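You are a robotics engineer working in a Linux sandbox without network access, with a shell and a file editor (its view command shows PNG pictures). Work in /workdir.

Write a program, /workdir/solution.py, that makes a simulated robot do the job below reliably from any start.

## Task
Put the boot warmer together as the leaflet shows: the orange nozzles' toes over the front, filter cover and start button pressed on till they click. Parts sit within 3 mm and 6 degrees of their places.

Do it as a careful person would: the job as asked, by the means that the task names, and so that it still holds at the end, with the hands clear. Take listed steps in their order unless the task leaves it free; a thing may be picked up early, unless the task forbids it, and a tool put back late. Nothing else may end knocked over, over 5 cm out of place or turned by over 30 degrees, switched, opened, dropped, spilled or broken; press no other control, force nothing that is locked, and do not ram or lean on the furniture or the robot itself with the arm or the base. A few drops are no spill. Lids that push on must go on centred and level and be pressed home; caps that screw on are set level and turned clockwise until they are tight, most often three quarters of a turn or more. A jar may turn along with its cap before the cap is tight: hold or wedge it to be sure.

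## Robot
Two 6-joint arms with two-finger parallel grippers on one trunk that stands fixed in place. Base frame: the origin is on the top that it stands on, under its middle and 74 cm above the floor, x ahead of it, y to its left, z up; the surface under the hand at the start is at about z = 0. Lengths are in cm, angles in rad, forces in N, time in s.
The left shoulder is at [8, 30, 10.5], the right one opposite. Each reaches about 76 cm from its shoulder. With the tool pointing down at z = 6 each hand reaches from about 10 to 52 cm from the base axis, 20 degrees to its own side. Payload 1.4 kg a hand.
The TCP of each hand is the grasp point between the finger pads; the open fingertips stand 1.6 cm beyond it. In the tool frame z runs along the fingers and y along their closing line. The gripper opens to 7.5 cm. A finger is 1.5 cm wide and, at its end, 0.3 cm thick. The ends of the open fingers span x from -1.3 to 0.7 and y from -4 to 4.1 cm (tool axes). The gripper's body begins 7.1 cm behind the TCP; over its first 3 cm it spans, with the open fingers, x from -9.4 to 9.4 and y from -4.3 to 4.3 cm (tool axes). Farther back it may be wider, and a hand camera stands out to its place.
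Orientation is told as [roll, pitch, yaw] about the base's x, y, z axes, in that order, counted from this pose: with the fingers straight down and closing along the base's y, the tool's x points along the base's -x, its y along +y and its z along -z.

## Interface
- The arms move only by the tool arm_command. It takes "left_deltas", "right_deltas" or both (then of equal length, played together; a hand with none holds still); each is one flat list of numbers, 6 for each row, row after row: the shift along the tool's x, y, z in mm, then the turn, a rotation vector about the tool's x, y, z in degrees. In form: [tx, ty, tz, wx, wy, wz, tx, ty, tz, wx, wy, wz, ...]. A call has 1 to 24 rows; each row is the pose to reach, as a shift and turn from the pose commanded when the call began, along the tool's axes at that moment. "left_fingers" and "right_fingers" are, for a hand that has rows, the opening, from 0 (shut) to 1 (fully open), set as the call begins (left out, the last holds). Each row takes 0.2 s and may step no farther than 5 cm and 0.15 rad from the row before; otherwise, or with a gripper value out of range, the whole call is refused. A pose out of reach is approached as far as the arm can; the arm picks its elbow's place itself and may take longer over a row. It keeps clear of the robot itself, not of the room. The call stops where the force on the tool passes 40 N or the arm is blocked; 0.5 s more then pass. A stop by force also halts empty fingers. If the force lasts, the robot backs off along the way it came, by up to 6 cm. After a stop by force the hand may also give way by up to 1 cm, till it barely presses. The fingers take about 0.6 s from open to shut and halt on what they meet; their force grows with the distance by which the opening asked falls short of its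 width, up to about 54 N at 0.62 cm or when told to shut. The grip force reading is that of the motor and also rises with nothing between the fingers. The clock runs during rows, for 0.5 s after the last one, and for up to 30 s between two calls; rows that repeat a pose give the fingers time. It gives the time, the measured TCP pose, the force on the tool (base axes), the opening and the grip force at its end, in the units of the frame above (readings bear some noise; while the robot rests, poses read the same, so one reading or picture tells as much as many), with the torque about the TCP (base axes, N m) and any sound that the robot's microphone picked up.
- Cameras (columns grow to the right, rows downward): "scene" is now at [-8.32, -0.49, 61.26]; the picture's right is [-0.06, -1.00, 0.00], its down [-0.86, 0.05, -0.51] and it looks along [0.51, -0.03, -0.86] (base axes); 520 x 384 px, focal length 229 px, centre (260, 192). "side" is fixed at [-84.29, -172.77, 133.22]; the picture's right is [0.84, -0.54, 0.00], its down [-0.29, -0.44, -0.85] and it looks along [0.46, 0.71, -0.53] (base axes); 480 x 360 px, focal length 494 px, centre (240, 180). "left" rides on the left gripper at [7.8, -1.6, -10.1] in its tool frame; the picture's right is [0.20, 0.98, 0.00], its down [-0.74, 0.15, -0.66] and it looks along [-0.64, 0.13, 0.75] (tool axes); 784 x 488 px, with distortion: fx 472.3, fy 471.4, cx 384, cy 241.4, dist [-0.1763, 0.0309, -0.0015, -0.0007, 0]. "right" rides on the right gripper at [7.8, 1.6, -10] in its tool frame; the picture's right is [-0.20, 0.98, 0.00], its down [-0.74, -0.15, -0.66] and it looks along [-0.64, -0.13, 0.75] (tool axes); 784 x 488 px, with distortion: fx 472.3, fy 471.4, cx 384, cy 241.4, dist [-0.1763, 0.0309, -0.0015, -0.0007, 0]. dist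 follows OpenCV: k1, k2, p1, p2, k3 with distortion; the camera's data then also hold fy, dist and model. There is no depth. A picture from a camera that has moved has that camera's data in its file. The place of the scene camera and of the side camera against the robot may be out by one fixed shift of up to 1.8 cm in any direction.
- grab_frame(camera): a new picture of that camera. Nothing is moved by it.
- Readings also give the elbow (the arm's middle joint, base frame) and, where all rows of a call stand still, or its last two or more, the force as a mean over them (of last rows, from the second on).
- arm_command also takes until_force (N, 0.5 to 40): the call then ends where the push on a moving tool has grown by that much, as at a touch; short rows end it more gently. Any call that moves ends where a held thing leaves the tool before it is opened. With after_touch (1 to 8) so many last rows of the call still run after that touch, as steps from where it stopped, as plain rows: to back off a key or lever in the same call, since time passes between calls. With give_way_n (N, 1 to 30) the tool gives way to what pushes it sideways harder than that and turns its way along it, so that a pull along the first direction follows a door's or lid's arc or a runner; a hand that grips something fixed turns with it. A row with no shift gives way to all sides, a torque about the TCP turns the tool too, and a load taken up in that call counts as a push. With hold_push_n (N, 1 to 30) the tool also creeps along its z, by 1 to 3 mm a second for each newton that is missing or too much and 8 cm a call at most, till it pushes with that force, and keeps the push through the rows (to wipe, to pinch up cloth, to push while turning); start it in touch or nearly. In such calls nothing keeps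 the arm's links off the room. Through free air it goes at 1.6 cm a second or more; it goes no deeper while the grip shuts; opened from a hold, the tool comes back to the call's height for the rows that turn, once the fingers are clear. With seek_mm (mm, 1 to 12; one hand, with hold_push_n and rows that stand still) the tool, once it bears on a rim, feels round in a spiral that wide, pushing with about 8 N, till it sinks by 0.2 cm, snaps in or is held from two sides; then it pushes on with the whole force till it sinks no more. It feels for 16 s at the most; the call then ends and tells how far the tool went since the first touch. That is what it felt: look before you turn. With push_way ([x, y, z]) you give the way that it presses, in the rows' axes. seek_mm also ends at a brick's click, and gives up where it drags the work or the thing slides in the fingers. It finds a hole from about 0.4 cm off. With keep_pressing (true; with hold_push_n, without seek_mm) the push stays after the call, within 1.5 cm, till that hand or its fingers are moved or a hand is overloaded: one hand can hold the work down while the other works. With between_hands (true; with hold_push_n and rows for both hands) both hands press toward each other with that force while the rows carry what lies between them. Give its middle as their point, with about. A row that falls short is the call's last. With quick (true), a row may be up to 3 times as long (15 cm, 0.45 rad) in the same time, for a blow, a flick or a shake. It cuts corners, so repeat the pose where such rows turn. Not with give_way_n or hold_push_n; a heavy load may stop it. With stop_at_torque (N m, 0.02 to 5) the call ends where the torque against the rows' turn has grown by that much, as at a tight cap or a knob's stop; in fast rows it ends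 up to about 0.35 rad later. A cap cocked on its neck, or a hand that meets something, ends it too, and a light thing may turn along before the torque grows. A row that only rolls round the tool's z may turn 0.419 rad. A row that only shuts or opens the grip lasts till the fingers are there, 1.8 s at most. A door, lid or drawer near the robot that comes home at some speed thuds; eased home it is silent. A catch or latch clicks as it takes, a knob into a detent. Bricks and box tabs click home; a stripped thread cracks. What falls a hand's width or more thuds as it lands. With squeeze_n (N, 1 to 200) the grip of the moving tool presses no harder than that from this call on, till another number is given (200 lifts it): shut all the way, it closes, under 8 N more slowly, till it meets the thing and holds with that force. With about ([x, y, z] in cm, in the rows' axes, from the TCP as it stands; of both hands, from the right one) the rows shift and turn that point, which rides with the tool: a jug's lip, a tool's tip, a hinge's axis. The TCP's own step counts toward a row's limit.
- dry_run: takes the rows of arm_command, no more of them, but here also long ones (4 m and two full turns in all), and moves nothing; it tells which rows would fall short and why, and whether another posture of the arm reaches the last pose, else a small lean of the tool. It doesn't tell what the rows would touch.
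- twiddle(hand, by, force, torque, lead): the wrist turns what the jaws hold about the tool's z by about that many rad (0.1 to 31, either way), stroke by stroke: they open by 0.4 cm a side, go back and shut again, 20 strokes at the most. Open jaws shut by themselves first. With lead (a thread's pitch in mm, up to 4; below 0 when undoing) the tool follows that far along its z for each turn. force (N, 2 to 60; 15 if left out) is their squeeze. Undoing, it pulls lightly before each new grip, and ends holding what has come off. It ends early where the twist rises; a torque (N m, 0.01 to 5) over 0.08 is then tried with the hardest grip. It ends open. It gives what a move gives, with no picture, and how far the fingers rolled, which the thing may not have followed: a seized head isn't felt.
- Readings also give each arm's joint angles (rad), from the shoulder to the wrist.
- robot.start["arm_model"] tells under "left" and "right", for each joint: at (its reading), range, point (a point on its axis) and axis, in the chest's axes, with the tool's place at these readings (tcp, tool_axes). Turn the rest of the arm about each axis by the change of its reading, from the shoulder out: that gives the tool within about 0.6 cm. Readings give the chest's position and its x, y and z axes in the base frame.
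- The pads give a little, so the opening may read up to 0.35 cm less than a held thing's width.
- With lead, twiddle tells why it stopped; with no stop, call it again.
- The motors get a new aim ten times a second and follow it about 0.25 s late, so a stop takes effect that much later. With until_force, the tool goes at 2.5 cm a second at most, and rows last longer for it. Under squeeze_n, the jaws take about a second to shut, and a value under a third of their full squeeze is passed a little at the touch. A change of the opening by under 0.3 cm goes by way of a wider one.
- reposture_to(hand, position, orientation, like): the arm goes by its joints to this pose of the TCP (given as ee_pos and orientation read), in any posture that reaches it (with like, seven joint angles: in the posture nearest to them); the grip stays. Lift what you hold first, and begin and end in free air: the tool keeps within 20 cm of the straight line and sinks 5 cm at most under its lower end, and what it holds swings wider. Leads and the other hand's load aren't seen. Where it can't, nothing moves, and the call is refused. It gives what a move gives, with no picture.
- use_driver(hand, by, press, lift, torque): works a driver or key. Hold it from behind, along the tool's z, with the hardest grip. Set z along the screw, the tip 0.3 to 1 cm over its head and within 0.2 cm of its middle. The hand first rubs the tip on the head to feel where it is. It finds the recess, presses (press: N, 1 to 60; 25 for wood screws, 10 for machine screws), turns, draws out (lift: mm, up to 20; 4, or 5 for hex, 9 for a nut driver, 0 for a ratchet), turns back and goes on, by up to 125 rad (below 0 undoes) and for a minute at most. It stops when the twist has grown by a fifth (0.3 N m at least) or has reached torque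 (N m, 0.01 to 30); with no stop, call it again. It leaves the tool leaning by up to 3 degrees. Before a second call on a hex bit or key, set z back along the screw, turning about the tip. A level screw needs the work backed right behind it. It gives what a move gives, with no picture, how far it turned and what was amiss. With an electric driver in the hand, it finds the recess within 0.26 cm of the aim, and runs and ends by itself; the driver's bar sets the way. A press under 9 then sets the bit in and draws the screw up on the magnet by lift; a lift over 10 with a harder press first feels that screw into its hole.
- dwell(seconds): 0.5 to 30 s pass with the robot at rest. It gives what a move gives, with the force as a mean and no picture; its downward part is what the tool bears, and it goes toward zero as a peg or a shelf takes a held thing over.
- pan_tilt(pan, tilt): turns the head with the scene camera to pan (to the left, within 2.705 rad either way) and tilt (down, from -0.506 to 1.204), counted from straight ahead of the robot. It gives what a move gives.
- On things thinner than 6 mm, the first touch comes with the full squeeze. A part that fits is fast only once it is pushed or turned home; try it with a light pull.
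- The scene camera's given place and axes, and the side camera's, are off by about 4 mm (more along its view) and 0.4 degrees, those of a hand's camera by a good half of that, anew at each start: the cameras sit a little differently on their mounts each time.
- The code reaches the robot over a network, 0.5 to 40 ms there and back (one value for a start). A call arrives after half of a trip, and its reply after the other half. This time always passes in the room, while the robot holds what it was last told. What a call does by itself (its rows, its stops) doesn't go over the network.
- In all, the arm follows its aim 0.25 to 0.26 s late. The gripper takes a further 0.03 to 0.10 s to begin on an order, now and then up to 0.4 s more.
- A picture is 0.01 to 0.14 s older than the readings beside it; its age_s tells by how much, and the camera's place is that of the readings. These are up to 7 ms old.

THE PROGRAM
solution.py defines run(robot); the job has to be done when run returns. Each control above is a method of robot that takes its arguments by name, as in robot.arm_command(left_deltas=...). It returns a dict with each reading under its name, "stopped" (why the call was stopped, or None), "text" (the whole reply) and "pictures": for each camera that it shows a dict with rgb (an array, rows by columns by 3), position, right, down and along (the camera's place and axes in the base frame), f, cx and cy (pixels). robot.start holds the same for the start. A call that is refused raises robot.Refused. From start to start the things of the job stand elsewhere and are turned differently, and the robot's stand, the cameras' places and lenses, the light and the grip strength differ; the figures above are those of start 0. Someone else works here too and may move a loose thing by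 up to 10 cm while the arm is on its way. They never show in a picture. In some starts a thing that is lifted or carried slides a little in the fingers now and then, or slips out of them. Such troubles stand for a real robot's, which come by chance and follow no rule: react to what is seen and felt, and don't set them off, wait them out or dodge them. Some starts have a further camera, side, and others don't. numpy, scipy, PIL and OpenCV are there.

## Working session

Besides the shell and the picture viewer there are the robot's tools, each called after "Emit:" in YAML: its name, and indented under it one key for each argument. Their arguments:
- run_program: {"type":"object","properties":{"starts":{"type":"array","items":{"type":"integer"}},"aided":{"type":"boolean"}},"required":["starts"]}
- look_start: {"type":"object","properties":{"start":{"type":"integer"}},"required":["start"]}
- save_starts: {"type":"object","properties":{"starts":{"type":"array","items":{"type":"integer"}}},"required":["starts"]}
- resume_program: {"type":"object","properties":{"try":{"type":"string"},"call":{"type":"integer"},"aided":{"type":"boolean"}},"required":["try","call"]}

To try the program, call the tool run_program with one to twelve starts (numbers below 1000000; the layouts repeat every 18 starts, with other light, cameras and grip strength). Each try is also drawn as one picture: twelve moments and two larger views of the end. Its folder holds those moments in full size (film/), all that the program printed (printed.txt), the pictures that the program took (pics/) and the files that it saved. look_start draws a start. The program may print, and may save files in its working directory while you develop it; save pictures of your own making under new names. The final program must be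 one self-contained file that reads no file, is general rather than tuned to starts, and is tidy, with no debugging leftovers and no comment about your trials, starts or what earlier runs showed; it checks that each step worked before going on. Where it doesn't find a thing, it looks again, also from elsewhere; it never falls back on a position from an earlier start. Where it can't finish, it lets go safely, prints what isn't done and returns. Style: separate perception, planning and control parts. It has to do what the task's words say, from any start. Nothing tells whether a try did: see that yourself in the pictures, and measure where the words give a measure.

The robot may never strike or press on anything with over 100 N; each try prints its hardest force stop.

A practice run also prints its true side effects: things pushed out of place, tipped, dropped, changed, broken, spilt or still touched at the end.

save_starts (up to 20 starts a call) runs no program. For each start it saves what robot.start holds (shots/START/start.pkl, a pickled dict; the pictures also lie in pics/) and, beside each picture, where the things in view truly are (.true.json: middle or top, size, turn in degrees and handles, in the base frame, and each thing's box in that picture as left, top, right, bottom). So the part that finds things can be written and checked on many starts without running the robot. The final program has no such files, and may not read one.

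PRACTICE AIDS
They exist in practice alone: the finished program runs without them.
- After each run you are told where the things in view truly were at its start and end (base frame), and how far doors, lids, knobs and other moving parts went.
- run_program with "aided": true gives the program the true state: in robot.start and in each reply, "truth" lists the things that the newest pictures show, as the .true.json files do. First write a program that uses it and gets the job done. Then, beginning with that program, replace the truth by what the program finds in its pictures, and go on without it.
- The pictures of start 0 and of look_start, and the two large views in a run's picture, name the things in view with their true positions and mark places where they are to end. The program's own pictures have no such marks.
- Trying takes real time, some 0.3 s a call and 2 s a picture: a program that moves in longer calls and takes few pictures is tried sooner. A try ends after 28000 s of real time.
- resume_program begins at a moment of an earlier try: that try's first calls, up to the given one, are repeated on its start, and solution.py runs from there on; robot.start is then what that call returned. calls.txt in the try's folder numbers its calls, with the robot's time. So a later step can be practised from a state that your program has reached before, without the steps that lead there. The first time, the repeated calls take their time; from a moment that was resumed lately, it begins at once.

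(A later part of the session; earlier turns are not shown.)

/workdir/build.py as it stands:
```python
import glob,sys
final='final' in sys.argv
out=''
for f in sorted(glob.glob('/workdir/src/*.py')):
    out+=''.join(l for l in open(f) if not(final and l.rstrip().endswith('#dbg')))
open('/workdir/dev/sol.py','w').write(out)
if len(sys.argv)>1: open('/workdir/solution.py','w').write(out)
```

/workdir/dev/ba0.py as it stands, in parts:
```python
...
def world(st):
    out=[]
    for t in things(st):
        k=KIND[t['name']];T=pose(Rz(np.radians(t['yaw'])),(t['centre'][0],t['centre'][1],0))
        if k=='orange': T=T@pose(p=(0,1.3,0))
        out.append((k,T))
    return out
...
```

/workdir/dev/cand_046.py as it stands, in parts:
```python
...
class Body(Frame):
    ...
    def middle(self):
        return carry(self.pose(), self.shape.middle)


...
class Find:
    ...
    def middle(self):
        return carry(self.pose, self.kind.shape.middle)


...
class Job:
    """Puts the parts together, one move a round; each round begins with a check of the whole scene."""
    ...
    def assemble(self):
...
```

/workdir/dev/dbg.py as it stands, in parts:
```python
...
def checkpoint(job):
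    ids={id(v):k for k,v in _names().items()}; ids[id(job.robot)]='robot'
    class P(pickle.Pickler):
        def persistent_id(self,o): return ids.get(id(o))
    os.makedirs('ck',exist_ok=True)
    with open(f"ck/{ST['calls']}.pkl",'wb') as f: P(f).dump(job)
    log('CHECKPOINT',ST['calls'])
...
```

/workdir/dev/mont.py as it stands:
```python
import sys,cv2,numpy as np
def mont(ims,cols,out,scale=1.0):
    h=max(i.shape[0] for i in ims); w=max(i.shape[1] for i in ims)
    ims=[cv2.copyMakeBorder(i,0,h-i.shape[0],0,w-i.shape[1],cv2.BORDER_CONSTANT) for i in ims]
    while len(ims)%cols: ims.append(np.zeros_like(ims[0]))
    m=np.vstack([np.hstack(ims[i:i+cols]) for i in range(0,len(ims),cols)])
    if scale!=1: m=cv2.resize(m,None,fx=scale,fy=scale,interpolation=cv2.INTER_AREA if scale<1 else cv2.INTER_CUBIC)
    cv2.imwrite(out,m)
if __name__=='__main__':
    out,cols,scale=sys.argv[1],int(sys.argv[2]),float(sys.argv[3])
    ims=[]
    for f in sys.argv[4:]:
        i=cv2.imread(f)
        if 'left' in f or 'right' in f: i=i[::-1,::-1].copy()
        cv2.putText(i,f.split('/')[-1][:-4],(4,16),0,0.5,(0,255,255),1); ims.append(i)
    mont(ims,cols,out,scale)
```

```bash
cd /workdir; sed -n 400,930p src/30_perception.py
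```

```text
class Sight:
    """A picture together with what may hide things in it."""

    def __init__(self, picture, camera, world):
        self.picture, self.camera, self.world = picture, camera, world
        self.random = np.random.default_rng(0)
        self.robot_depth = self.draw_robot()
        self.colours = None

    def draw_robot(self):
        """Depth image of the robot, but for the gripper that carries this camera."""
        balls = [POLE_BALLS]
        for hand in self.world.hands:
            balls.append(hand.column())
            if hand.camera is not self.camera:
                balls.append(np.column_stack(hand.balls(hand.q)))
        balls = np.vstack(balls)
        centres = carry(inverse(self.camera.pose()), balls[:, :3])
        depth = np.full(self.picture.size[::-1], np.inf, np.float32)
        for centre, radius in sorted(zip(centres, balls[:, 3] + 0.5), key=lambda ball: -ball[0][2]):
            if centre[2] > 1.2 * radius:
                corners = self.picture.project(rounded(centre[None], radius))
                cv2.fillConvexPoly(depth, cv2.convexHull(np.clip(corners, -4000, 4000).astype(np.int32)), centre[2])
        return depth

    def screens(self, thing):
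        """Shapes that may hide the thing, each with the camera's pose in its frame and a margin."""
        eye = self.camera.pose()
        screens = [(body.shape, inverse(body.pose()) @ eye, -0.1) for body in self.world.bodies
                   if body is not thing and body.located and (thing is None or body.parent is not thing)]
        for hand in self.world.hands:
            own = hand.camera is self.camera
            margin = 0.2 if thing is not None and thing is hand.held else 0.3 if own else 0.6
            if not (own and isinstance(thing, Jaws)):
                screens += [(finger.shape, inverse(finger.pose()) @ eye, margin) for finger in hand.fingers()]
        return screens

    def in_view(self, points, screens):
        pixels = self.picture.project(points)
        shown = self.picture.contains(pixels) & (points[:, 2] < self.robot_depth[self.picture.cells(pixels)])
        way = unit(points.mean(0))
        cone = np.arccos(np.clip(unit(points) @ way, -1, 1)).max()
        for shape, eye, margin in screens:
            centre = carry(inverse(eye), shape.middle)
            width = np.arcsin((shape.radius + 1) / norm(centre)) if shape.radius + 1 < norm(centre) else np.pi
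            if shown.any() and np.arccos(np.clip(unit(centre) @ way, -1, 1)) < cone + width:
                shown[shown] = ~shape.hides(eye[:3, 3], carry(eye, points[shown]), margin)
        return shown

    def shows(self, points):
        """Which points of the room are in view."""
        return self.in_view(carry(inverse(self.camera.pose()), points), self.screens(None))

    def outline(self, shape, placed, screens):
        """Indices of a shape's edge samples that are in view, and their share of its whole outline."""
        eye = inverse(placed)[:3, 3]
        samples = shape.outline(eye, finest=2.6 * norm(eye - shape.middle) / self.picture.focal[0])
        if len(samples) == 0:
            return samples, 0.0
        if shape is BASE.shape:
            screens = screens + [(body.shape, inverse(placed @ body.local), -0.1) for body in self.world.on_base()]
        shown = self.in_view(carry(placed, shape.points[samples]), screens)
        return samples[shown], shown.mean()

    def trace(self, shape, placed, samples):
        return self.picture.trace(carry(placed, shape.points[samples]), shape.steps[samples] @ placed[:3, :3].T)

    def pixel_rates(self, shape, placed, samples, normals):
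        """How far the samples move along their normals with a twist of the shape."""
        points = shape.points[samples]
        moved = self.picture.project(carry(placed, points + 1e-3 * np.eye(4, 3)[:, None]))
        rates = ((moved[:3] - moved[3]) * normals).sum(-1).T / 1e-3
        return np.c_[rates, np.cross(points, rates)]

    def explore(self, shape, placed, samples, covariance, blur):
        """Cross-entropy search for the twist that lays the outline on edges."""
        _, normals, lengths = self.trace(shape, placed, samples)
        chosen = self.random.choice(len(samples), min(len(samples), 220), replace=False, p=lengths / lengths.sum())
        points, normals = shape.points[samples[chosen]], normals[chosen]
        covariance = covariance + 1e-9 * np.eye(6)
        prior, mean, scatter = np.linalg.inv(covariance), np.zeros(6), covariance
        for step in [b for b in (8.0, 5.0, 3.0) if b < blur] + [2.0, 1.2]:
            twists = self.random.multivariate_normal(mean, scatter, 1500 if blur > 8 else 600, method="eigh")
            twists[0] = mean
            pixels = self.picture.project(carry(placed @ from_twist(twists), points))
            scores = self.picture.edginess(pixels, normals, step).mean(1) - 0.003 * (twists @ prior * twists).sum(1)
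            best = twists[np.argsort(-scores)[:len(twists) // 22]]
            mean, scatter = best[:len(best) // 3].mean(0), 1.2 * np.cov(best.T) + 1e-4 * covariance
        return mean

    def fit(self, shape, expected, covariance, screens, creep=False):
        """Fits a shape, expected at a pose in the camera's frame, to the edges; None if it is out of view.

        It gets near them by a random search, or else it creeps toward the nearest ones.
        """
        placed, sigmas = expected, [2.5, 2.0, 1.5, 1.2, 1.2]
        samples, shown = self.outline(shape, placed, screens)
        if len(samples) < 12:
            return None
        rates = self.pixel_rates(shape, placed, samples, self.trace(shape, placed, samples)[1])
        doubt = np.sqrt(np.percentile((rates @ covariance * rates).sum(1), 80))
        if creep:
            sigmas = [sigma for sigma in (8, 8, 6, 6, 4, 3) if sigma < doubt] + sigmas
        elif doubt > 1.8:
            placed = expected @ from_twist(self.explore(shape, placed, samples, covariance, doubt))
        for number, sigma in enumerate(sigmas):
            if number in (0, len(sigmas) - 3):
                samples, shown = self.outline(shape, placed, screens)
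                if len(samples) < 12:
                    return None
            pixels, normals, lengths = self.trace(shape, placed, samples)
            offsets, contrast = self.picture.nearest_edges(pixels, normals, shape.shade[samples], sigma)
            lengths = np.minimum(lengths / 8, 1)
            weights = edge_weight(offsets, contrast, sigma) * lengths / 1.2 ** 2
            rates = self.pixel_rates(shape, placed, samples, normals)
            information, pull = rates.T @ (rates * weights[:, None]), rates.T @ (offsets * weights)
            twist = to_twist(inverse(expected) @ placed)
            step = np.linalg.solve(np.eye(6) + covariance @ information, covariance @ pull - twist)
            placed, pull = placed @ from_twist(step), pull - information @ step
        on_edge = contrast ** 4 / (contrast ** 4 + 0.014 ** 4) / (1 + (offsets / 1.1) ** 4)
        return Match(placed, information, pull, float(on_edge @ lengths / lengths.sum()), shown)

    def likeness(self, colour, pixels, fallen=False, shaded=False):
        """How well these pixels suit a colour given against the table's, from 0 to 1.

        What has fallen catches more light; white, and what may be in the hand's shadow, can be much darker.
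        """
        if self.colours is None:
            logs = np.log(cv2.GaussianBlur(self.picture.rgb, (0, 0), 0.8) + 8)
            colours = np.dstack([logs[..., 0] - logs[..., 1], logs[..., 2] - logs[..., 1], logs.mean(2)])
            self.colours = colours - self.table_colour(colours)
        scatter = np.array([0.09, 0.09, 0.36 + 0.14 * fallen]) + np.array([0.2, 0.2, 0.25]) * norm(np.array(colour[:2]))
        offsets = self.colours[self.picture.cells(pixels)] - colour - 0.2 * fallen * UP
        offsets[..., 2] -= np.clip(offsets[..., 2], -0.7 * (shaded or colour[2] > 0), 0)
        return np.exp(-0.5 * norm(offsets / scatter) ** 2)

    def table_colour(self, colours):
        points = carry(inverse(self.camera.pose()), box(np.arange(5, 52), np.arange(-45, 46), [0]))
        shown = self.in_view(points, self.screens(None))
        seen = colours[self.picture.cells(self.picture.project(points[shown]))] if shown.sum() > 30 else colours.reshape(-1, 3)
        low, high = np.percentile(seen[:, 2], (50, 90))
        return np.median(seen[(seen[:, 2] >= low) & (seen[:, 2] <= high)], 0)

    def colour_match(self, kind, placed, screens, shaded=False):
        """How well the colour within the outline suits a kind; None if too little of it is in view."""
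        shape = kind.shape
        inner = carry(placed, shape.middle + 0.7 * (shape.skin - shape.middle))
        shown, fallen = self.in_view(inner, screens), lean_of(self.camera.pose() @ placed) > 0.5
        if shown.mean() < 0.25:
            return None
        return self.likeness(kind.colour, self.picture.project(inner[shown]), fallen, shaded).mean()

    def has_colour(self, body, match):
        """Whether the colour within a match does not speak against the body."""
        colour = self.colour_match(body.kind, match.pose, self.screens(body), self.camera is not self.world.scene_camera)
        return colour is None or colour > 0.07

    def coarseness(self, placed):
        """Size of a pixel at a pose in the camera's frame."""
        return norm(placed[:3, 3]) / self.picture.focal[0]

    def on_table(self, kind, placed, screens):
        """Whether what surrounds a thing at this pose in the room has the table's colour."""
        x, y, _ = carry(placed, kind.shape.middle)
        around = carry(inverse(self.camera.pose()), ring(kind.shape.radius + 1.5, 0, x, y))
        shown = self.in_view(around, screens)
        return shown.sum() < 8 or np.percentile(self.likeness((0, 0, -0.2), self.picture.project(around[shown])), 70) > 0.3

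    @staticmethod
    def grid_step(kind):
        return float(np.clip(kind.shape.radius / 7, 0.5, 1.3))

    def guesses(self, kind, rest, spots, count):
        """The likeliest poses of a kind that rests in that way on one of the spots."""
        shape, view, step = kind.shape, inverse(self.camera.pose()), self.grid_step(kind)
        middles = carry(view, spots + carry(rest, shape.middle))
        inner = ring(min(0.3 * shape.radius, 0.8 * shape.high[1]), 0, corners=6)
        around = self.picture.project(middles[:, None] + inner @ view[:3, :3].T)
        colour = self.likeness(kind.colour, around, lean_of(rest) > 0.5).mean(1)
        keep = np.nonzero(self.in_view(middles, self.screens(None)) & (colour > 0.12))[0]
        upright_round = kind.symmetry == 0 and abs(rest[2, 2]) > 0.99
        yaws = np.arange(0, 2 * np.pi / max(kind.symmetry * (rest[2, 2] > 0.99), 1), 1.3 * step / shape.radius)
        yaws = np.zeros(1) if upright_round else yaws
        keep = keep[np.argsort(-colour[keep])[:60000 // len(yaws)]]
        if len(keep) == 0:
            return []
        blur = float(np.clip(np.round(0.4 * step * self.picture.focal[0] / np.median(middles[keep, 2])), 1.2, 8.0))
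        poses = pose(position=spots[keep])[:, None] @ turn("z", yaws) @ rest
        scores = np.array([self.template_scores(shape, view @ poses[:, i], blur) for i in range(len(yaws))]).T
        scores += 0.15 * colour[keep, None]
        guesses = []
        while len(guesses) < count and scores.max() > 0:
            spot, yaw = np.unravel_index(np.argmax(scores), scores.shape)
            guesses.append(poses[spot, yaw])
            near = norm(spots[keep] - spots[keep[spot]]) < max(1.5, 0.25 * shape.radius)
            scores[np.ix_(near, np.cos(yaws - yaws[yaw]) > 0.7)] = 0
        return guesses

    def template_scores(self, shape, poses, blur):
        ways = unit(inverse(poses)[:, :3, 3] - shape.middle)
        sectors = np.round(np.c_[np.arctan2(ways[:, 1], ways[:, 0]), np.arcsin(ways[:, 2])] / (10 * DEG)).astype(int)
        codes = sectors[:, 0] * 100 + sectors[:, 1]
        _, first, which = np.unique(codes, return_index=True, return_inverse=True)
        samples = np.array([shape.template(*sectors[i]) for i in first])[which]
        axes = np.swapaxes(poses[:, :3, :3], 1, 2)
        pixels, normals, _ = self.picture.trace(shape.points[samples] @ axes + poses[:, None, :3, 3], shape.steps[samples] @ axes)
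        return self.picture.edginess(pixels, normals, blur).mean(1)

    def rate(self, kind, guess, slack, screens):
        """Fits a kind near a pose in the room, with a slack along the room's axes; returns the merit and the match."""
        slack = reframe(slack, pose(guess[:3, :3].T, kind.shape.middle))
        match = self.fit(kind.shape, inverse(self.camera.pose()) @ guess, slack, screens)
        colour = self.colour_match(kind, match.pose, screens) if match else None
        if colour is None:
            return 0.0, None
        by_shape = np.clip(1 - 2.2 * self.coarseness(match.pose), 0.45, 0.8)
        dbg.candidate(kind, guess, match, colour, match.support * min(1, by_shape + colour) * min(1, 0.3 + match.shown))  #dbg
        return match.support * min(1, by_shape + colour) * min(1, 0.3 + match.shown), match

    def find_on_table(self, kind, rests):
        """Candidates for a kind that rests on the table in one of these ways."""
        finds, screens, step = [], self.screens(None), self.grid_step(kind)
        spots = box(*(np.arange(*span, step) for span in TABLE), [0])
        slack = spreads(step * np.array([0.8, 0.8, 0.24]), (0.4, 0.4, 75 * step / kind.shape.radius))
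        for rest in rests:
            for guess in self.guesses(kind, rest, spots, 4 + 3 * kind.count):
                merit, match = self.rate(kind, guess, slack, screens)
                if match and self.on_table(kind, guess, screens):
                    found = self.camera.pose() @ match.pose
                    level = turn("z", yaw_of(found @ inverse(guess))) @ guess
                    level[:2, 3] = found[:2, 3]
                    finds.append(Find(kind, merit - 0.02 * lean_of(level), level, match))
        return finds

    def find_on_base(self, kind, seats):
        """Candidates for a kind that has fallen on the base, against it or into one of the seats.

        With so many poses to choose from, a chance match is likelier, so their merit is marked down.
        """
        base, screens, step = self.world.base, self.screens(None), self.grid_step(kind)
        spots = box(np.arange(-19, 19, step), np.arange(-13, 13, step), [0])
        spots[:, 2] = np.where((np.abs(spots) < BASE.shape.high + 1).all(1), DECK + 0.8, 0.5)
        slack = spreads((0.7, 0.7, 1.2), (10, 10, 75 * step / kind.shape.radius))
        rated = [self.rate(kind, guess, slack, screens) for rest in kind.rests(propped=True)
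                 for guess in self.guesses(kind, rest, carry(base.pose(), spots), 3)]
        rated += [self.rate(kind, base.pose() @ seat @ shift(z=height), share * slack, screens)
                  for seat in seats for height, share in ((0, 0.02), (1, 0.3), (2, 1.0))]
< truncated lines 250-261 >
...stimator = Filter()
        self.hands = [Hand(name, start, self.estimator) for name in ("left", "right")]
        self.scene_camera = SceneCamera(self.estimator)
        self.plates = [Plate(hand) for hand in self.hands]
        self.bodies = []
        self.steps = leaflet_steps()
        self.slots = [slot for step in self.steps for slot in step]
        self.phantoms = []  # kind and place of what a close look did not bear out

    def other(self, hand):
        return self.hands[1 - self.hands.index(hand)]

    def all_of(self, kind):
        return [body for body in self.bodies if body.kind is kind]

    @property
    def base(self):
        return self.all_of(BASE)[0]

    def on_base(self):
        return [body for body in self.bodies if isinstance(body.parent, Body)]

    def adrift(self, kind):
        """The things of a kind that are lost, and neither held nor taken to be on their seats."""
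        return [body for body in self.all_of(kind) if body.lost and not body.seated and body.parent not in self.hands]

    def doubted(self):
        """The things that are due for a close look, those that have just turned up first."""
        return sorted((body for body in self.bodies if body.doubted), key=lambda body: body.lost)

    def missing(self):
        """The kinds of which not all are accounted for."""
        return [kind for kind in KINDS if len(self.all_of(kind)) - len(self.adrift(kind)) < kind.count]

    def give_up(self, body):
        """Takes it that a close look has not borne a body out."""
        body.lost = True
        self.phantoms.append((body.kind, body.middle()))

    def disproofs(self, kind, point):
        """How often a close look has not found that kind at a point."""
        return sum(what is kind and norm(spot - point) < max(1.5, 0.3 * kind.shape.radius) for what, spot in self.phantoms)

    def sight(self, camera, data):
        picture = Picture(data)
        camera.take(picture)
        return Sight(picture, camera, self)

    def match(self, sight, thing, extra=0.0):
        """Fits a thing within its uncertainty; a search that ends poorly gives way to a clearly better, plainer fit."""
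        expected, floor, screens = inverse(sight.camera.pose()) @ thing.pose(), self.floor(sight, thing), sight.screens(thing)
        uncertainty = self.estimator.uncertainty(thing, sight.camera) + extra + floor
        best = sight.fit(thing.shape, expected, uncertainty, screens)
        for enough, covariance, creep in ((0.85, floor, False), (self.GOOD_SUPPORT, uncertainty, True)):
            plain = sight.fit(thing.shape, expected, covariance, screens, creep) if best and best.support < enough else None
            if plain and plain.support > max(best.support + 0.08, 0.65) and plain.shown > 0.6 * best.shown:
                best = plain
        return best

    def floor(self, sight, thing):
        """What a picture cannot tell of a thing's pose, however clear its edges."""
        eye = inverse(thing.pose()) @ sight.camera.pose()
        ray = thing.shape.middle - eye[:3, 3]
        floor = spreads(0.01 + 0.15 * norm(ray) / sight.picture.focal[0], 0.1)
        floor[:3, :3] += np.outer(ray, ray) * (0.012 / thing.shape.radius) ** 2
        return floor

    def fuse(self, sight, thing, match):
        self.estimator.fuse(thing, sight.camera, match, self.floor(sight, thing))

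    def refresh(self, sight, subject=None):
        """Refines all that a picture shows, the biggest first; tells whether it shows the subject."""
        eye = sight.camera.pose()[:3, 3]
        bodies = sorted((body for body in self.bodies if body.kind is not LEAFLET),
                        key=lambda body: -body.shape.radius / norm(body.middle() - eye))
        if sight.camera is not self.scene_camera and not self.bears_out(sight, bodies):
            dbg.log("DOUBT", sight.camera.name)  #dbg
            sight.camera.parent.doubt()
        seen = [body for body in bodies if self.track(sight, body, body is subject)]
        self.drop_doubles()
        return subject in seen and not subject.lost

    def drop_doubles(self):
        """Where two bodies have been fitted to one thing, one that lies loose must be elsewhere."""
        for first, second in itertools.permutations(self.bodies, 2):
            if first.kind is second.kind and second.parent is None and not first.lost:
                second.lost |= norm(first.middle() - second.middle()) < 2.5

    def bears_out(self, sight, bodies):
        """Whether a picture agrees with the things on the table; if not, its camera is not where it seems."""
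        votes = []
        for body in bodies:
            match = self.match(sight, body) if body.parent is None and not body.lost else None
            if match and match.shown > 0.4:
                votes.append(match.support > 0.65)
            if votes.count(True) == 2 or votes.count(False) == 2:
                break
        return votes.count(False) < 2

    def track(self, sight, body, closely):
        """Refines a body's pose and tells whether it was seen; it may have moved a little, or be lost."""
        match, slack = self.match(sight, body), None
        if match is None or isinstance(body.parent, Body) and body.parent.lost:
            return False
        held = body.parent in self.hands
        clear_view = match.shown > 0.15 if closely else match.shown > 0.4 and not held
        if clear_view and (closely or not body.seated):
            match, slack = self.rematch(sight, body, match, (0.9, 0.7) if closely else (0.75, 0.6), 0.65)
        elif held and match.shown > 0.25 and sight.camera is not self.scene_camera:
            match, slack = self.rematch(sight, body, match, (0.7,), 0.9)
        if match.shown > 0.5 and match.support < 0.88:
            match = self.realign(sight, body, match)
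        dbg.tracked(sight, body, match, slack)  #dbg
        if body.seated and clear_view and match.support < self.GOOD_SUPPORT:
            body.lost |= not sight.has_colour(body, match)
        if match.support < (self.GOOD_SUPPORT if body.lost else self.FAIR_SUPPORT):
            body.lost |= clear_view and (closely or match.support < self.POOR_SUPPORT)
            return False
        if body.lost and not (clear_view and self.can_be(sight, body, match)):
            return False
        if slack is not None:
            body.loosen(slack)
            body.seated = False
        at_rest = body.parent is None and slack is None and not body.lost and body.kind is not BASE
        if not (at_rest and sight.camera is self.scene_camera):  # the same view would only repeat its errors
            self.fuse(sight, body, match)
        body.lost = False
        return True

    def rematch(self, sight, body, match, enough, least):
        """A clearly better match, near or farther off, with the slack that it takes; else the given one.

        Each search is made unless the support is enough for it, and its match must have the least support.
        """
        taken, expected = None, carry(match.pose, body.shape.skin)
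        for slack, support in zip((body.slack(), 9 * body.slack()), enough):
            other = self.match(sight, body, slack) if match.support < support else None
            if other is None or other.support < max(match.support + 0.08, least) or other.shown < 0.6 * match.shown:
                continue
            aside = norm(np.cross(unit(expected), carry(other.pose, body.shape.skin))).max()
            if aside > 0.35 if body.seated else self.can_be(sight, body, other):
                match, taken = other, slack
        return match, taken

    def realign(self, sight, body, match):
        """Moves a body to one of its kind's aliases if that suits the picture clearly better; returns the better match."""
        play = 0.2 * body.slack() if body.kind is ORANGE and body.parent is None else np.zeros((6, 6))
        for step in body.kind.aliases:
            other = sight.fit(body.shape, match.pose @ step, self.floor(sight, body) + play, sight.screens(body))
            dbg.realigned(sight, body, match, other)  #dbg
            if other and other.support > match.support + 0.11 and other.shown > 0.6 * match.shown:
                body.local, body.seated = body.local @ step, False
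                body.loosen(play)
                return other
        return match

    def can_be(self, sight, body, match):
        """Whether a match of a loose body has its colour and a place that is free for it."""
        if body.seated or body.parent in self.hands:
            return True
        placed = sight.camera.pose() @ match.pose
        return sight.has_colour(body, match) and self.has_room(sight, body.kind, placed, body, body.parent is not None)

    def hear(self, hand, sound):
        """A snap latches the part that is nearest to the hand, and a pop undoes that."""
        parts = self.all_of(BUTTON) + self.all_of(COVER)
        for word in re.findall("snap|click|pop", sound) if parts else []:
            min(parts, key=lambda part: norm(part.middle() - hand.pose()[:3, 3])).latched = word != "pop"

    def see_robot(self, sight):
        """Learns how a camera sits from the parts of the robot that it sees."""
        for part in self.plates if sight.camera is self.scene_camera else [Jaws(sight.camera.parent)]:
            match = self.match(sight, part)
            dbg.tracked(sight, part, match)  #dbg
            if match and match.support > self.FAIR_SUPPORT:
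                self.estimator.fuse(part, sight.camera, match, spreads(0.06, 0.6))

    def has_room(self, sight, kind, placed, itself=None, on_base=False):
        """Whether a thing can be at this pose: not in another or in line with it, in the robot or behind the leaflet.

        Small things fit under a boot nozzle's toe. The head's camera is not believed where a close look has found nothing.
        """
        skin, middle, eye = carry(placed, kind.shape.skin), carry(placed, kind.shape.middle), sight.camera.pose()[:3, 3]
        if sight.camera is self.scene_camera and self.disproofs(kind, middle):
            return False
        balls = np.vstack([POLE_BALLS[:1]] + [hand.foot() for hand in self.hands])
        if (norm(skin[:, None] - balls[:, :3]) < balls[:, 3] - 2).any():
            return False
        for leaflet in self.all_of(LEAFLET):
            x, y, z = carry(inverse(leaflet.pose()), skin).T
            if ((x > 0.5 + z) & (np.abs(y) < leaflet.shape.high[1])).any():
                return False
        others = [body for body in self.bodies if body.located and body.kind is not LEAFLET
                  and (itself is None or itself not in (body, body.parent))]
        if any(body.kind is kind and norm(np.cross(unit(middle - eye), body.middle() - eye)) < 1.5 for body in others):
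            return False
        cores = [(body.shape, carry(inverse(body.pose()), (skin + middle) / 2)) for body in others]
        if on_base:
            return all(shape.distance(core).mean() > -0.6 for shape, core in cores)
        return all((shape.distance if shape is ORANGE.shape else shape.box_distance)(core).min() > 0 for shape, core in cores)

    def admits(self, sight, find):
        return find.kind in self.missing() and self.has_room(sight, find.kind, find.pose, on_base=find.base is not None)

    def discover(self, sight, caution=0.45):
        """Looks through a picture for what is missing, and returns the doubtful finds.

        What was seen before may have fallen over, or on the base. The coarser a find's pixels,
        the more caution asks of it.
        """
        for kinds in ([BASE], [LEAFLET, PAN], KINDS[3:], KINDS[2:]):
            finds = []
            for kind in filter(kinds.__contains__, self.missing()):
                finds += sight.find_on_table(kind, kind.rests() if self.adrift(kind) else kind.rests()[:1])
                if kind.grips and self.adrift(kind) and self.base.located and sight.camera is not self.scene_camera:
                    finds += sight.find_on_base(kind, [slot.seat for slot in self.slots if slot.kind is kind and not slot.part])
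            for find in sorted(finds, key=lambda find: -find.merit):
                coarseness = sight.coarseness(find.match.pose) * min(1, 6 / find.kind.shape.radius)
                enough = self.GOOD_MERIT + caution * coarseness + 0.05 * self.disproofs(find.kind, find.middle())
                if find.merit > enough and self.admits(sight, find):
                    self.adopt(sight, find)
        return [find for find in finds if find.merit > self.FAIR_MERIT and self.admits(sight, find)]

    def adopt(self, sight, find):
        if self.adrift(find.kind):
            body = min(self.adrift(find.kind), key=lambda body: norm(body.middle() - find.middle()))
            body.doubted = find.base is not None or lean_of(find.pose) > 0.1
        else:
            body = Body(find.kind, self.estimator)
            self.bodies.append(body)
        body.set_down(find.pose, 3.0, 10)
        if find.base:
            body.attach(find.base, inverse(find.base.pose()) @ find.pose, spreads(3.0, 10))
        self.fuse(sight, body, find.match)
        doubt = sight.coarseness(find.match.pose) + 2 * (1 - find.match.support * find.match.shown)
        body.loosen(body.slack() if find.base else body.sliding(doubt, 20 * doubt / find.kind.shape.radius))


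class SearchMap:
    """Where on the table or on the base the missing things are likeliest to be."""

    def __init__(self, world, overview):
        self.spots = box(np.arange(0, 64, 2.5), np.arange(-66, 67, 2.5), [1.5])
        self.chance = np.where(overview.shows(self.spots), 0.1, 1.0)
        adrift = [body for kind in KINDS for body in world.adrift(kind)]
        for body in world.bodies:
            local = carry(inverse(body.pose()), self.spots)
            if body in adrift:
                self.chance += 3 * self.around(body.middle(), 9)
            elif body.kind is LEAFLET:
                self.chance[(local[:, 0] > 0) & (np.abs(local[:, 1]) < body.shape.high[1])] = 0
            elif body.kind is BASE:
                deck = body.shape.box_distance(local) < 0.5
                self.spots[deck, 2] = DECK + 2.5
                self.chance[deck] = (self.chance[deck] + 1) * bool(adrift)

    def around(self, point, radius):
        return np.exp(-0.5 * (norm((self.spots - point)[:, :2]) / radius) ** 2)

    def note(self, finds, weight):
        """Raises the chances at doubtful finds."""
        for find in finds:
            self.chance = np.maximum(self.chance, weight * find.merit ** 3 * self.around(find.middle(), 2.5))

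    def best_spot(self):
        spot = self.spots[np.argmax(np.exp(-0.5 * (cdist(self.spots, self.spots) / 7) ** 2) @ self.chance)]
        self.chance[norm(self.spots - spot) < 9] *= 0.2
        return spot

    def rule_out(self, sight):
        self.chance[sight.shows(self.spots) & (norm(self.spots - sight.camera.pose()[:3, 3]) < 50)] *= 0.1
```

```bash
cd /workdir
cat > dev/exp.py <<'E'
def experiment(robot):
    Job.MOST_ROUNDS=1
    job=Job(robot)
    Job.advance=lambda self,slots: dbg.checkpoint(self)
    try: job.assemble()
    except Impasse as e: print(e)
    for b in job.world.bodies: print(b.kind.name,np.round(b.middle(),1),'lost'*bool(b.lost),'onbase'*(b.parent is not None))
E
python3 build.py dev
```

```text
(no output)
```

Emit:
run_program:
  starts: [270]

```text
start 270: the program ran to its end; ended at 106 s after 33 calls; force stops 0; side effects: none; picture: runs/047_start270/film.png
truly, at the start (base frame, cm): boot warmer base middle [32.5, -10.4, 3.6], turned -169.0 degrees; drip pan middle [35.4, 7.9, 0.8], turned -3.0 degrees; long grey tube middle [45.7, 22.8, 5.2], turned 136.0 degrees; long grey tube middle [7.7, 14.9, 5.2], turned -146.0 degrees; long grey tube middle [17.3, -38.9, 5.2], turned 23.0 degrees; long grey tube middle [50.1, -42.5, 5.2], turned -57.0 degrees; short black tube middle [25.3, 36.1, 3.7], turned -178.0 degrees; orange boot nozzle middle [23.5, 16.8, 3.2], turned -104.0 degrees; teal glove nozzle middle [37.9, 19.4, 3.4], turned -91.0 degrees; short black tube middle [22.8, -28.9, 3.7], turned -133.0 degrees; orange boot nozzle middle [29.6, -44.0, 3.2], turned -95.0 degrees; teal glove nozzle middle [35.8, -37.5, 3.4], turned -76.0 degrees; air filter middle [30.3, -28.5, 1.6], turned -110.0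 degrees; cedar cartridge middle [49.7, -34.7, 1.6], turned -58.0 degrees; filter cover middle [40.5, -51.3, 1.9], turned 95.0 degrees; start button middle [23.7, 23.0, 0.9], turned -87.0 degrees
truly, at the end (base frame, cm): boot warmer base middle [32.5, -10.4, 3.6], turned -169.0 degrees; drip pan middle [35.4, 7.9, 0.8], turned -3.0 degrees; long grey tube middle [45.7, 22.8, 5.2], turned 136.0 degrees; long grey tube middle [7.7, 14.9, 5.2], turned -146.0 degrees; long grey tube middle [17.3, -38.9, 5.2], turned 23.0 degrees; long grey tube middle [50.1, -42.5, 5.2], turned -57.0 degrees; short black tube middle [25.3, 36.1, 3.7], turned -178.0 degrees; orange boot nozzle middle [23.5, 16.8, 3.2], turned -104.0 degrees; teal glove nozzle middle [37.9, 19.4, 3.4], turned -91.0 degrees; short black tube middle [22.8, -28.9, 3.7], turned -133.0 degrees; orange boot nozzle middle [29.6, -44.0, 3.2], turned -95.0 degrees; teal glove nozzle middle [35.8, -37.5, 3.4], turned -76.0 degrees; air filter middle [30.3, -28.5, 1.6], turned -110.0 degrees; cedar cartridge middle [49.7, -34.7, 1.6], turned -58.0 degrees; filter cover middle [40.5, -51.3, 1.9], turned 95.0 degrees; start button middle [23.7, 23.0, 0.9], turned -87.0 degrees
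there were too many setbacks
base [ 32.5 -10.3   3.5]  
leaflet [ 63.3 -12.5  12.5]  
drip pan [35.5  8.1  0.8]  
teal nozzle [38.  19.5  3.4]  
teal nozzle [ 35.8 -37.5   3.4]  
start button [23.8 23.2  0.9]  
filter cover [ 40.6 -51.4   1.9]  
grey tube [ 50.2 -42.5   5.2]  
orange nozzle [ 29.7 -44.    3.2]  
grey tube [45.8 23.   5.2]  
cedar cartridge [ 49.8 -34.7   1.6]  
black tube [ 22.8 -28.9   3.7]  
orange nozzle [23.6 16.9  3.2]  
grey tube [ 17.3 -38.9   5.2]  
black tube [25.3 36.4  3.7]  
grey tube [ 7.7 15.1  5.2]  
air filter [ 30.4 -28.5   1.6]
```

```bash
cd /workdir; grep -v "^#[0-9]* [0-9]* [lr] n" runs/047_start270/log.txt | cut -c1-420; cd runs/046_start270/pics; python3 /workdir/dev/mont.py /workdir/v/m.png 3 0.55 014_right.png 016_right.png 019_right.png 024_left.png 027_left.png 030_left.png 037_left.png 043_left.png 034_scene.png
```

```text
CHECKPOINT 4
#9 LOOK 0 scene  
FOUND base[ 32.8 -10.5   3.4]t0 leafl[ 63.3 -12.5  12.5]t0 pan[35.4  7.9  0.8]t0 teal[38.1 19.6  3.4]t0 teal[ 35.9 -37.6   3.4]t0 butto[23.8 23.2  0.9]t0 cover[ 40.6 -51.5   1.9]t0 grey[ 50.4 -42.6   5.2]t0 orang[ 29.7 -44.1   3.2]t0 grey[46.  23.   5.2]t0 cedar[ 49.8 -34.7   1.6]t0 black[ 22.9 -29.    3.7]t0 orang[23.7 16.8  3.2]t0 grey[ 17.3 -39.1   5.2]t0 black[25.4 36.4  3.7]t0 grey[ 7.6 14.9  5.2]t0 air[ 21.  -4
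#11 LOOK 1 right fing:0.98/0.4 fing:0.99/0.5 base:0.93/0.8 pan:0.90/0.7 grey:1.00/0.1 teal:0.99/0.4 orang:0.96/1.0 teal:1.00/0.3 black:1.00/0.1 cedar:0.97/1.0 
#13 LOOK 2 right fing:0.87/0.9 base:0.89/0.7 pan:0.93/0.5 grey:0.97/0.8 grey:1.00/0.2 teal:1.00/1.0 
#15 LOOK 3 right fing:0.80/0.9 base:0.90/0.6 pan:0.94/0.6 black:0.93/0.4 orang:0.95/0.3 grey:0.99/0.1 cover:0.80/0.7 teal:0.99/1.0 
#19 LOOK 4 left fing:0.83/0.9 base:0.95/0.9 pan:0.96/0.4 grey:0.95/1.0 black:0.93/0.9 grey:0.93/1.0 orang:0.96/0.5 air:0.13/1.0 cedar:0.92/1.0 | err LOST:air
#21 LOOK 5 left fing:0.87/0.9 base:0.94/0.6 pan:0.98/0.7 black:0.93/0.4 orang:0.99/0.3 cover:0.66/0.6 teal:0.97/1.0 | err LOST:air
#23 LOOK 6 left fing:0.86/0.9 base:0.88/0.7 grey:0.99/0.6 cover:0.59/0.7 orang:0.96/1.0 teal:0.96/1.0 | err LOST:air
#27 LOOK 7 right fing:0.84/0.9 grey:0.94/0.7 orang:0.94/1.0 teal:0.98/0.9 grey:0.96/1.0 cover:0.97/0.8 air:0.18/1.0? cedar:0.98/1.0 | err LOST:air
FOUND MISSING ['air filter']
#29 LOOK 8 right base:0.92/0.8 pan:0.89/0.5 grey:0.88/1.0 orang:0.96/0.6 grey:0.95/1.0 teal:1.00/1.0 | err LOST:air
FOUND MISSING ['air filter']
#31 LOOK 9 right grey:0.97/1.0 black:0.95/0.8 grey:0.96/0.2 orang:0.96/1.0 teal:0.94/1.0 cover:0.96/0.9 air:0.27/0.6? cedar:0.97/1.0 | err LOST:air
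FOUND air[ 30.4 -28.5   1.6]t0 MISSING []
CHECKPOINT 33
```

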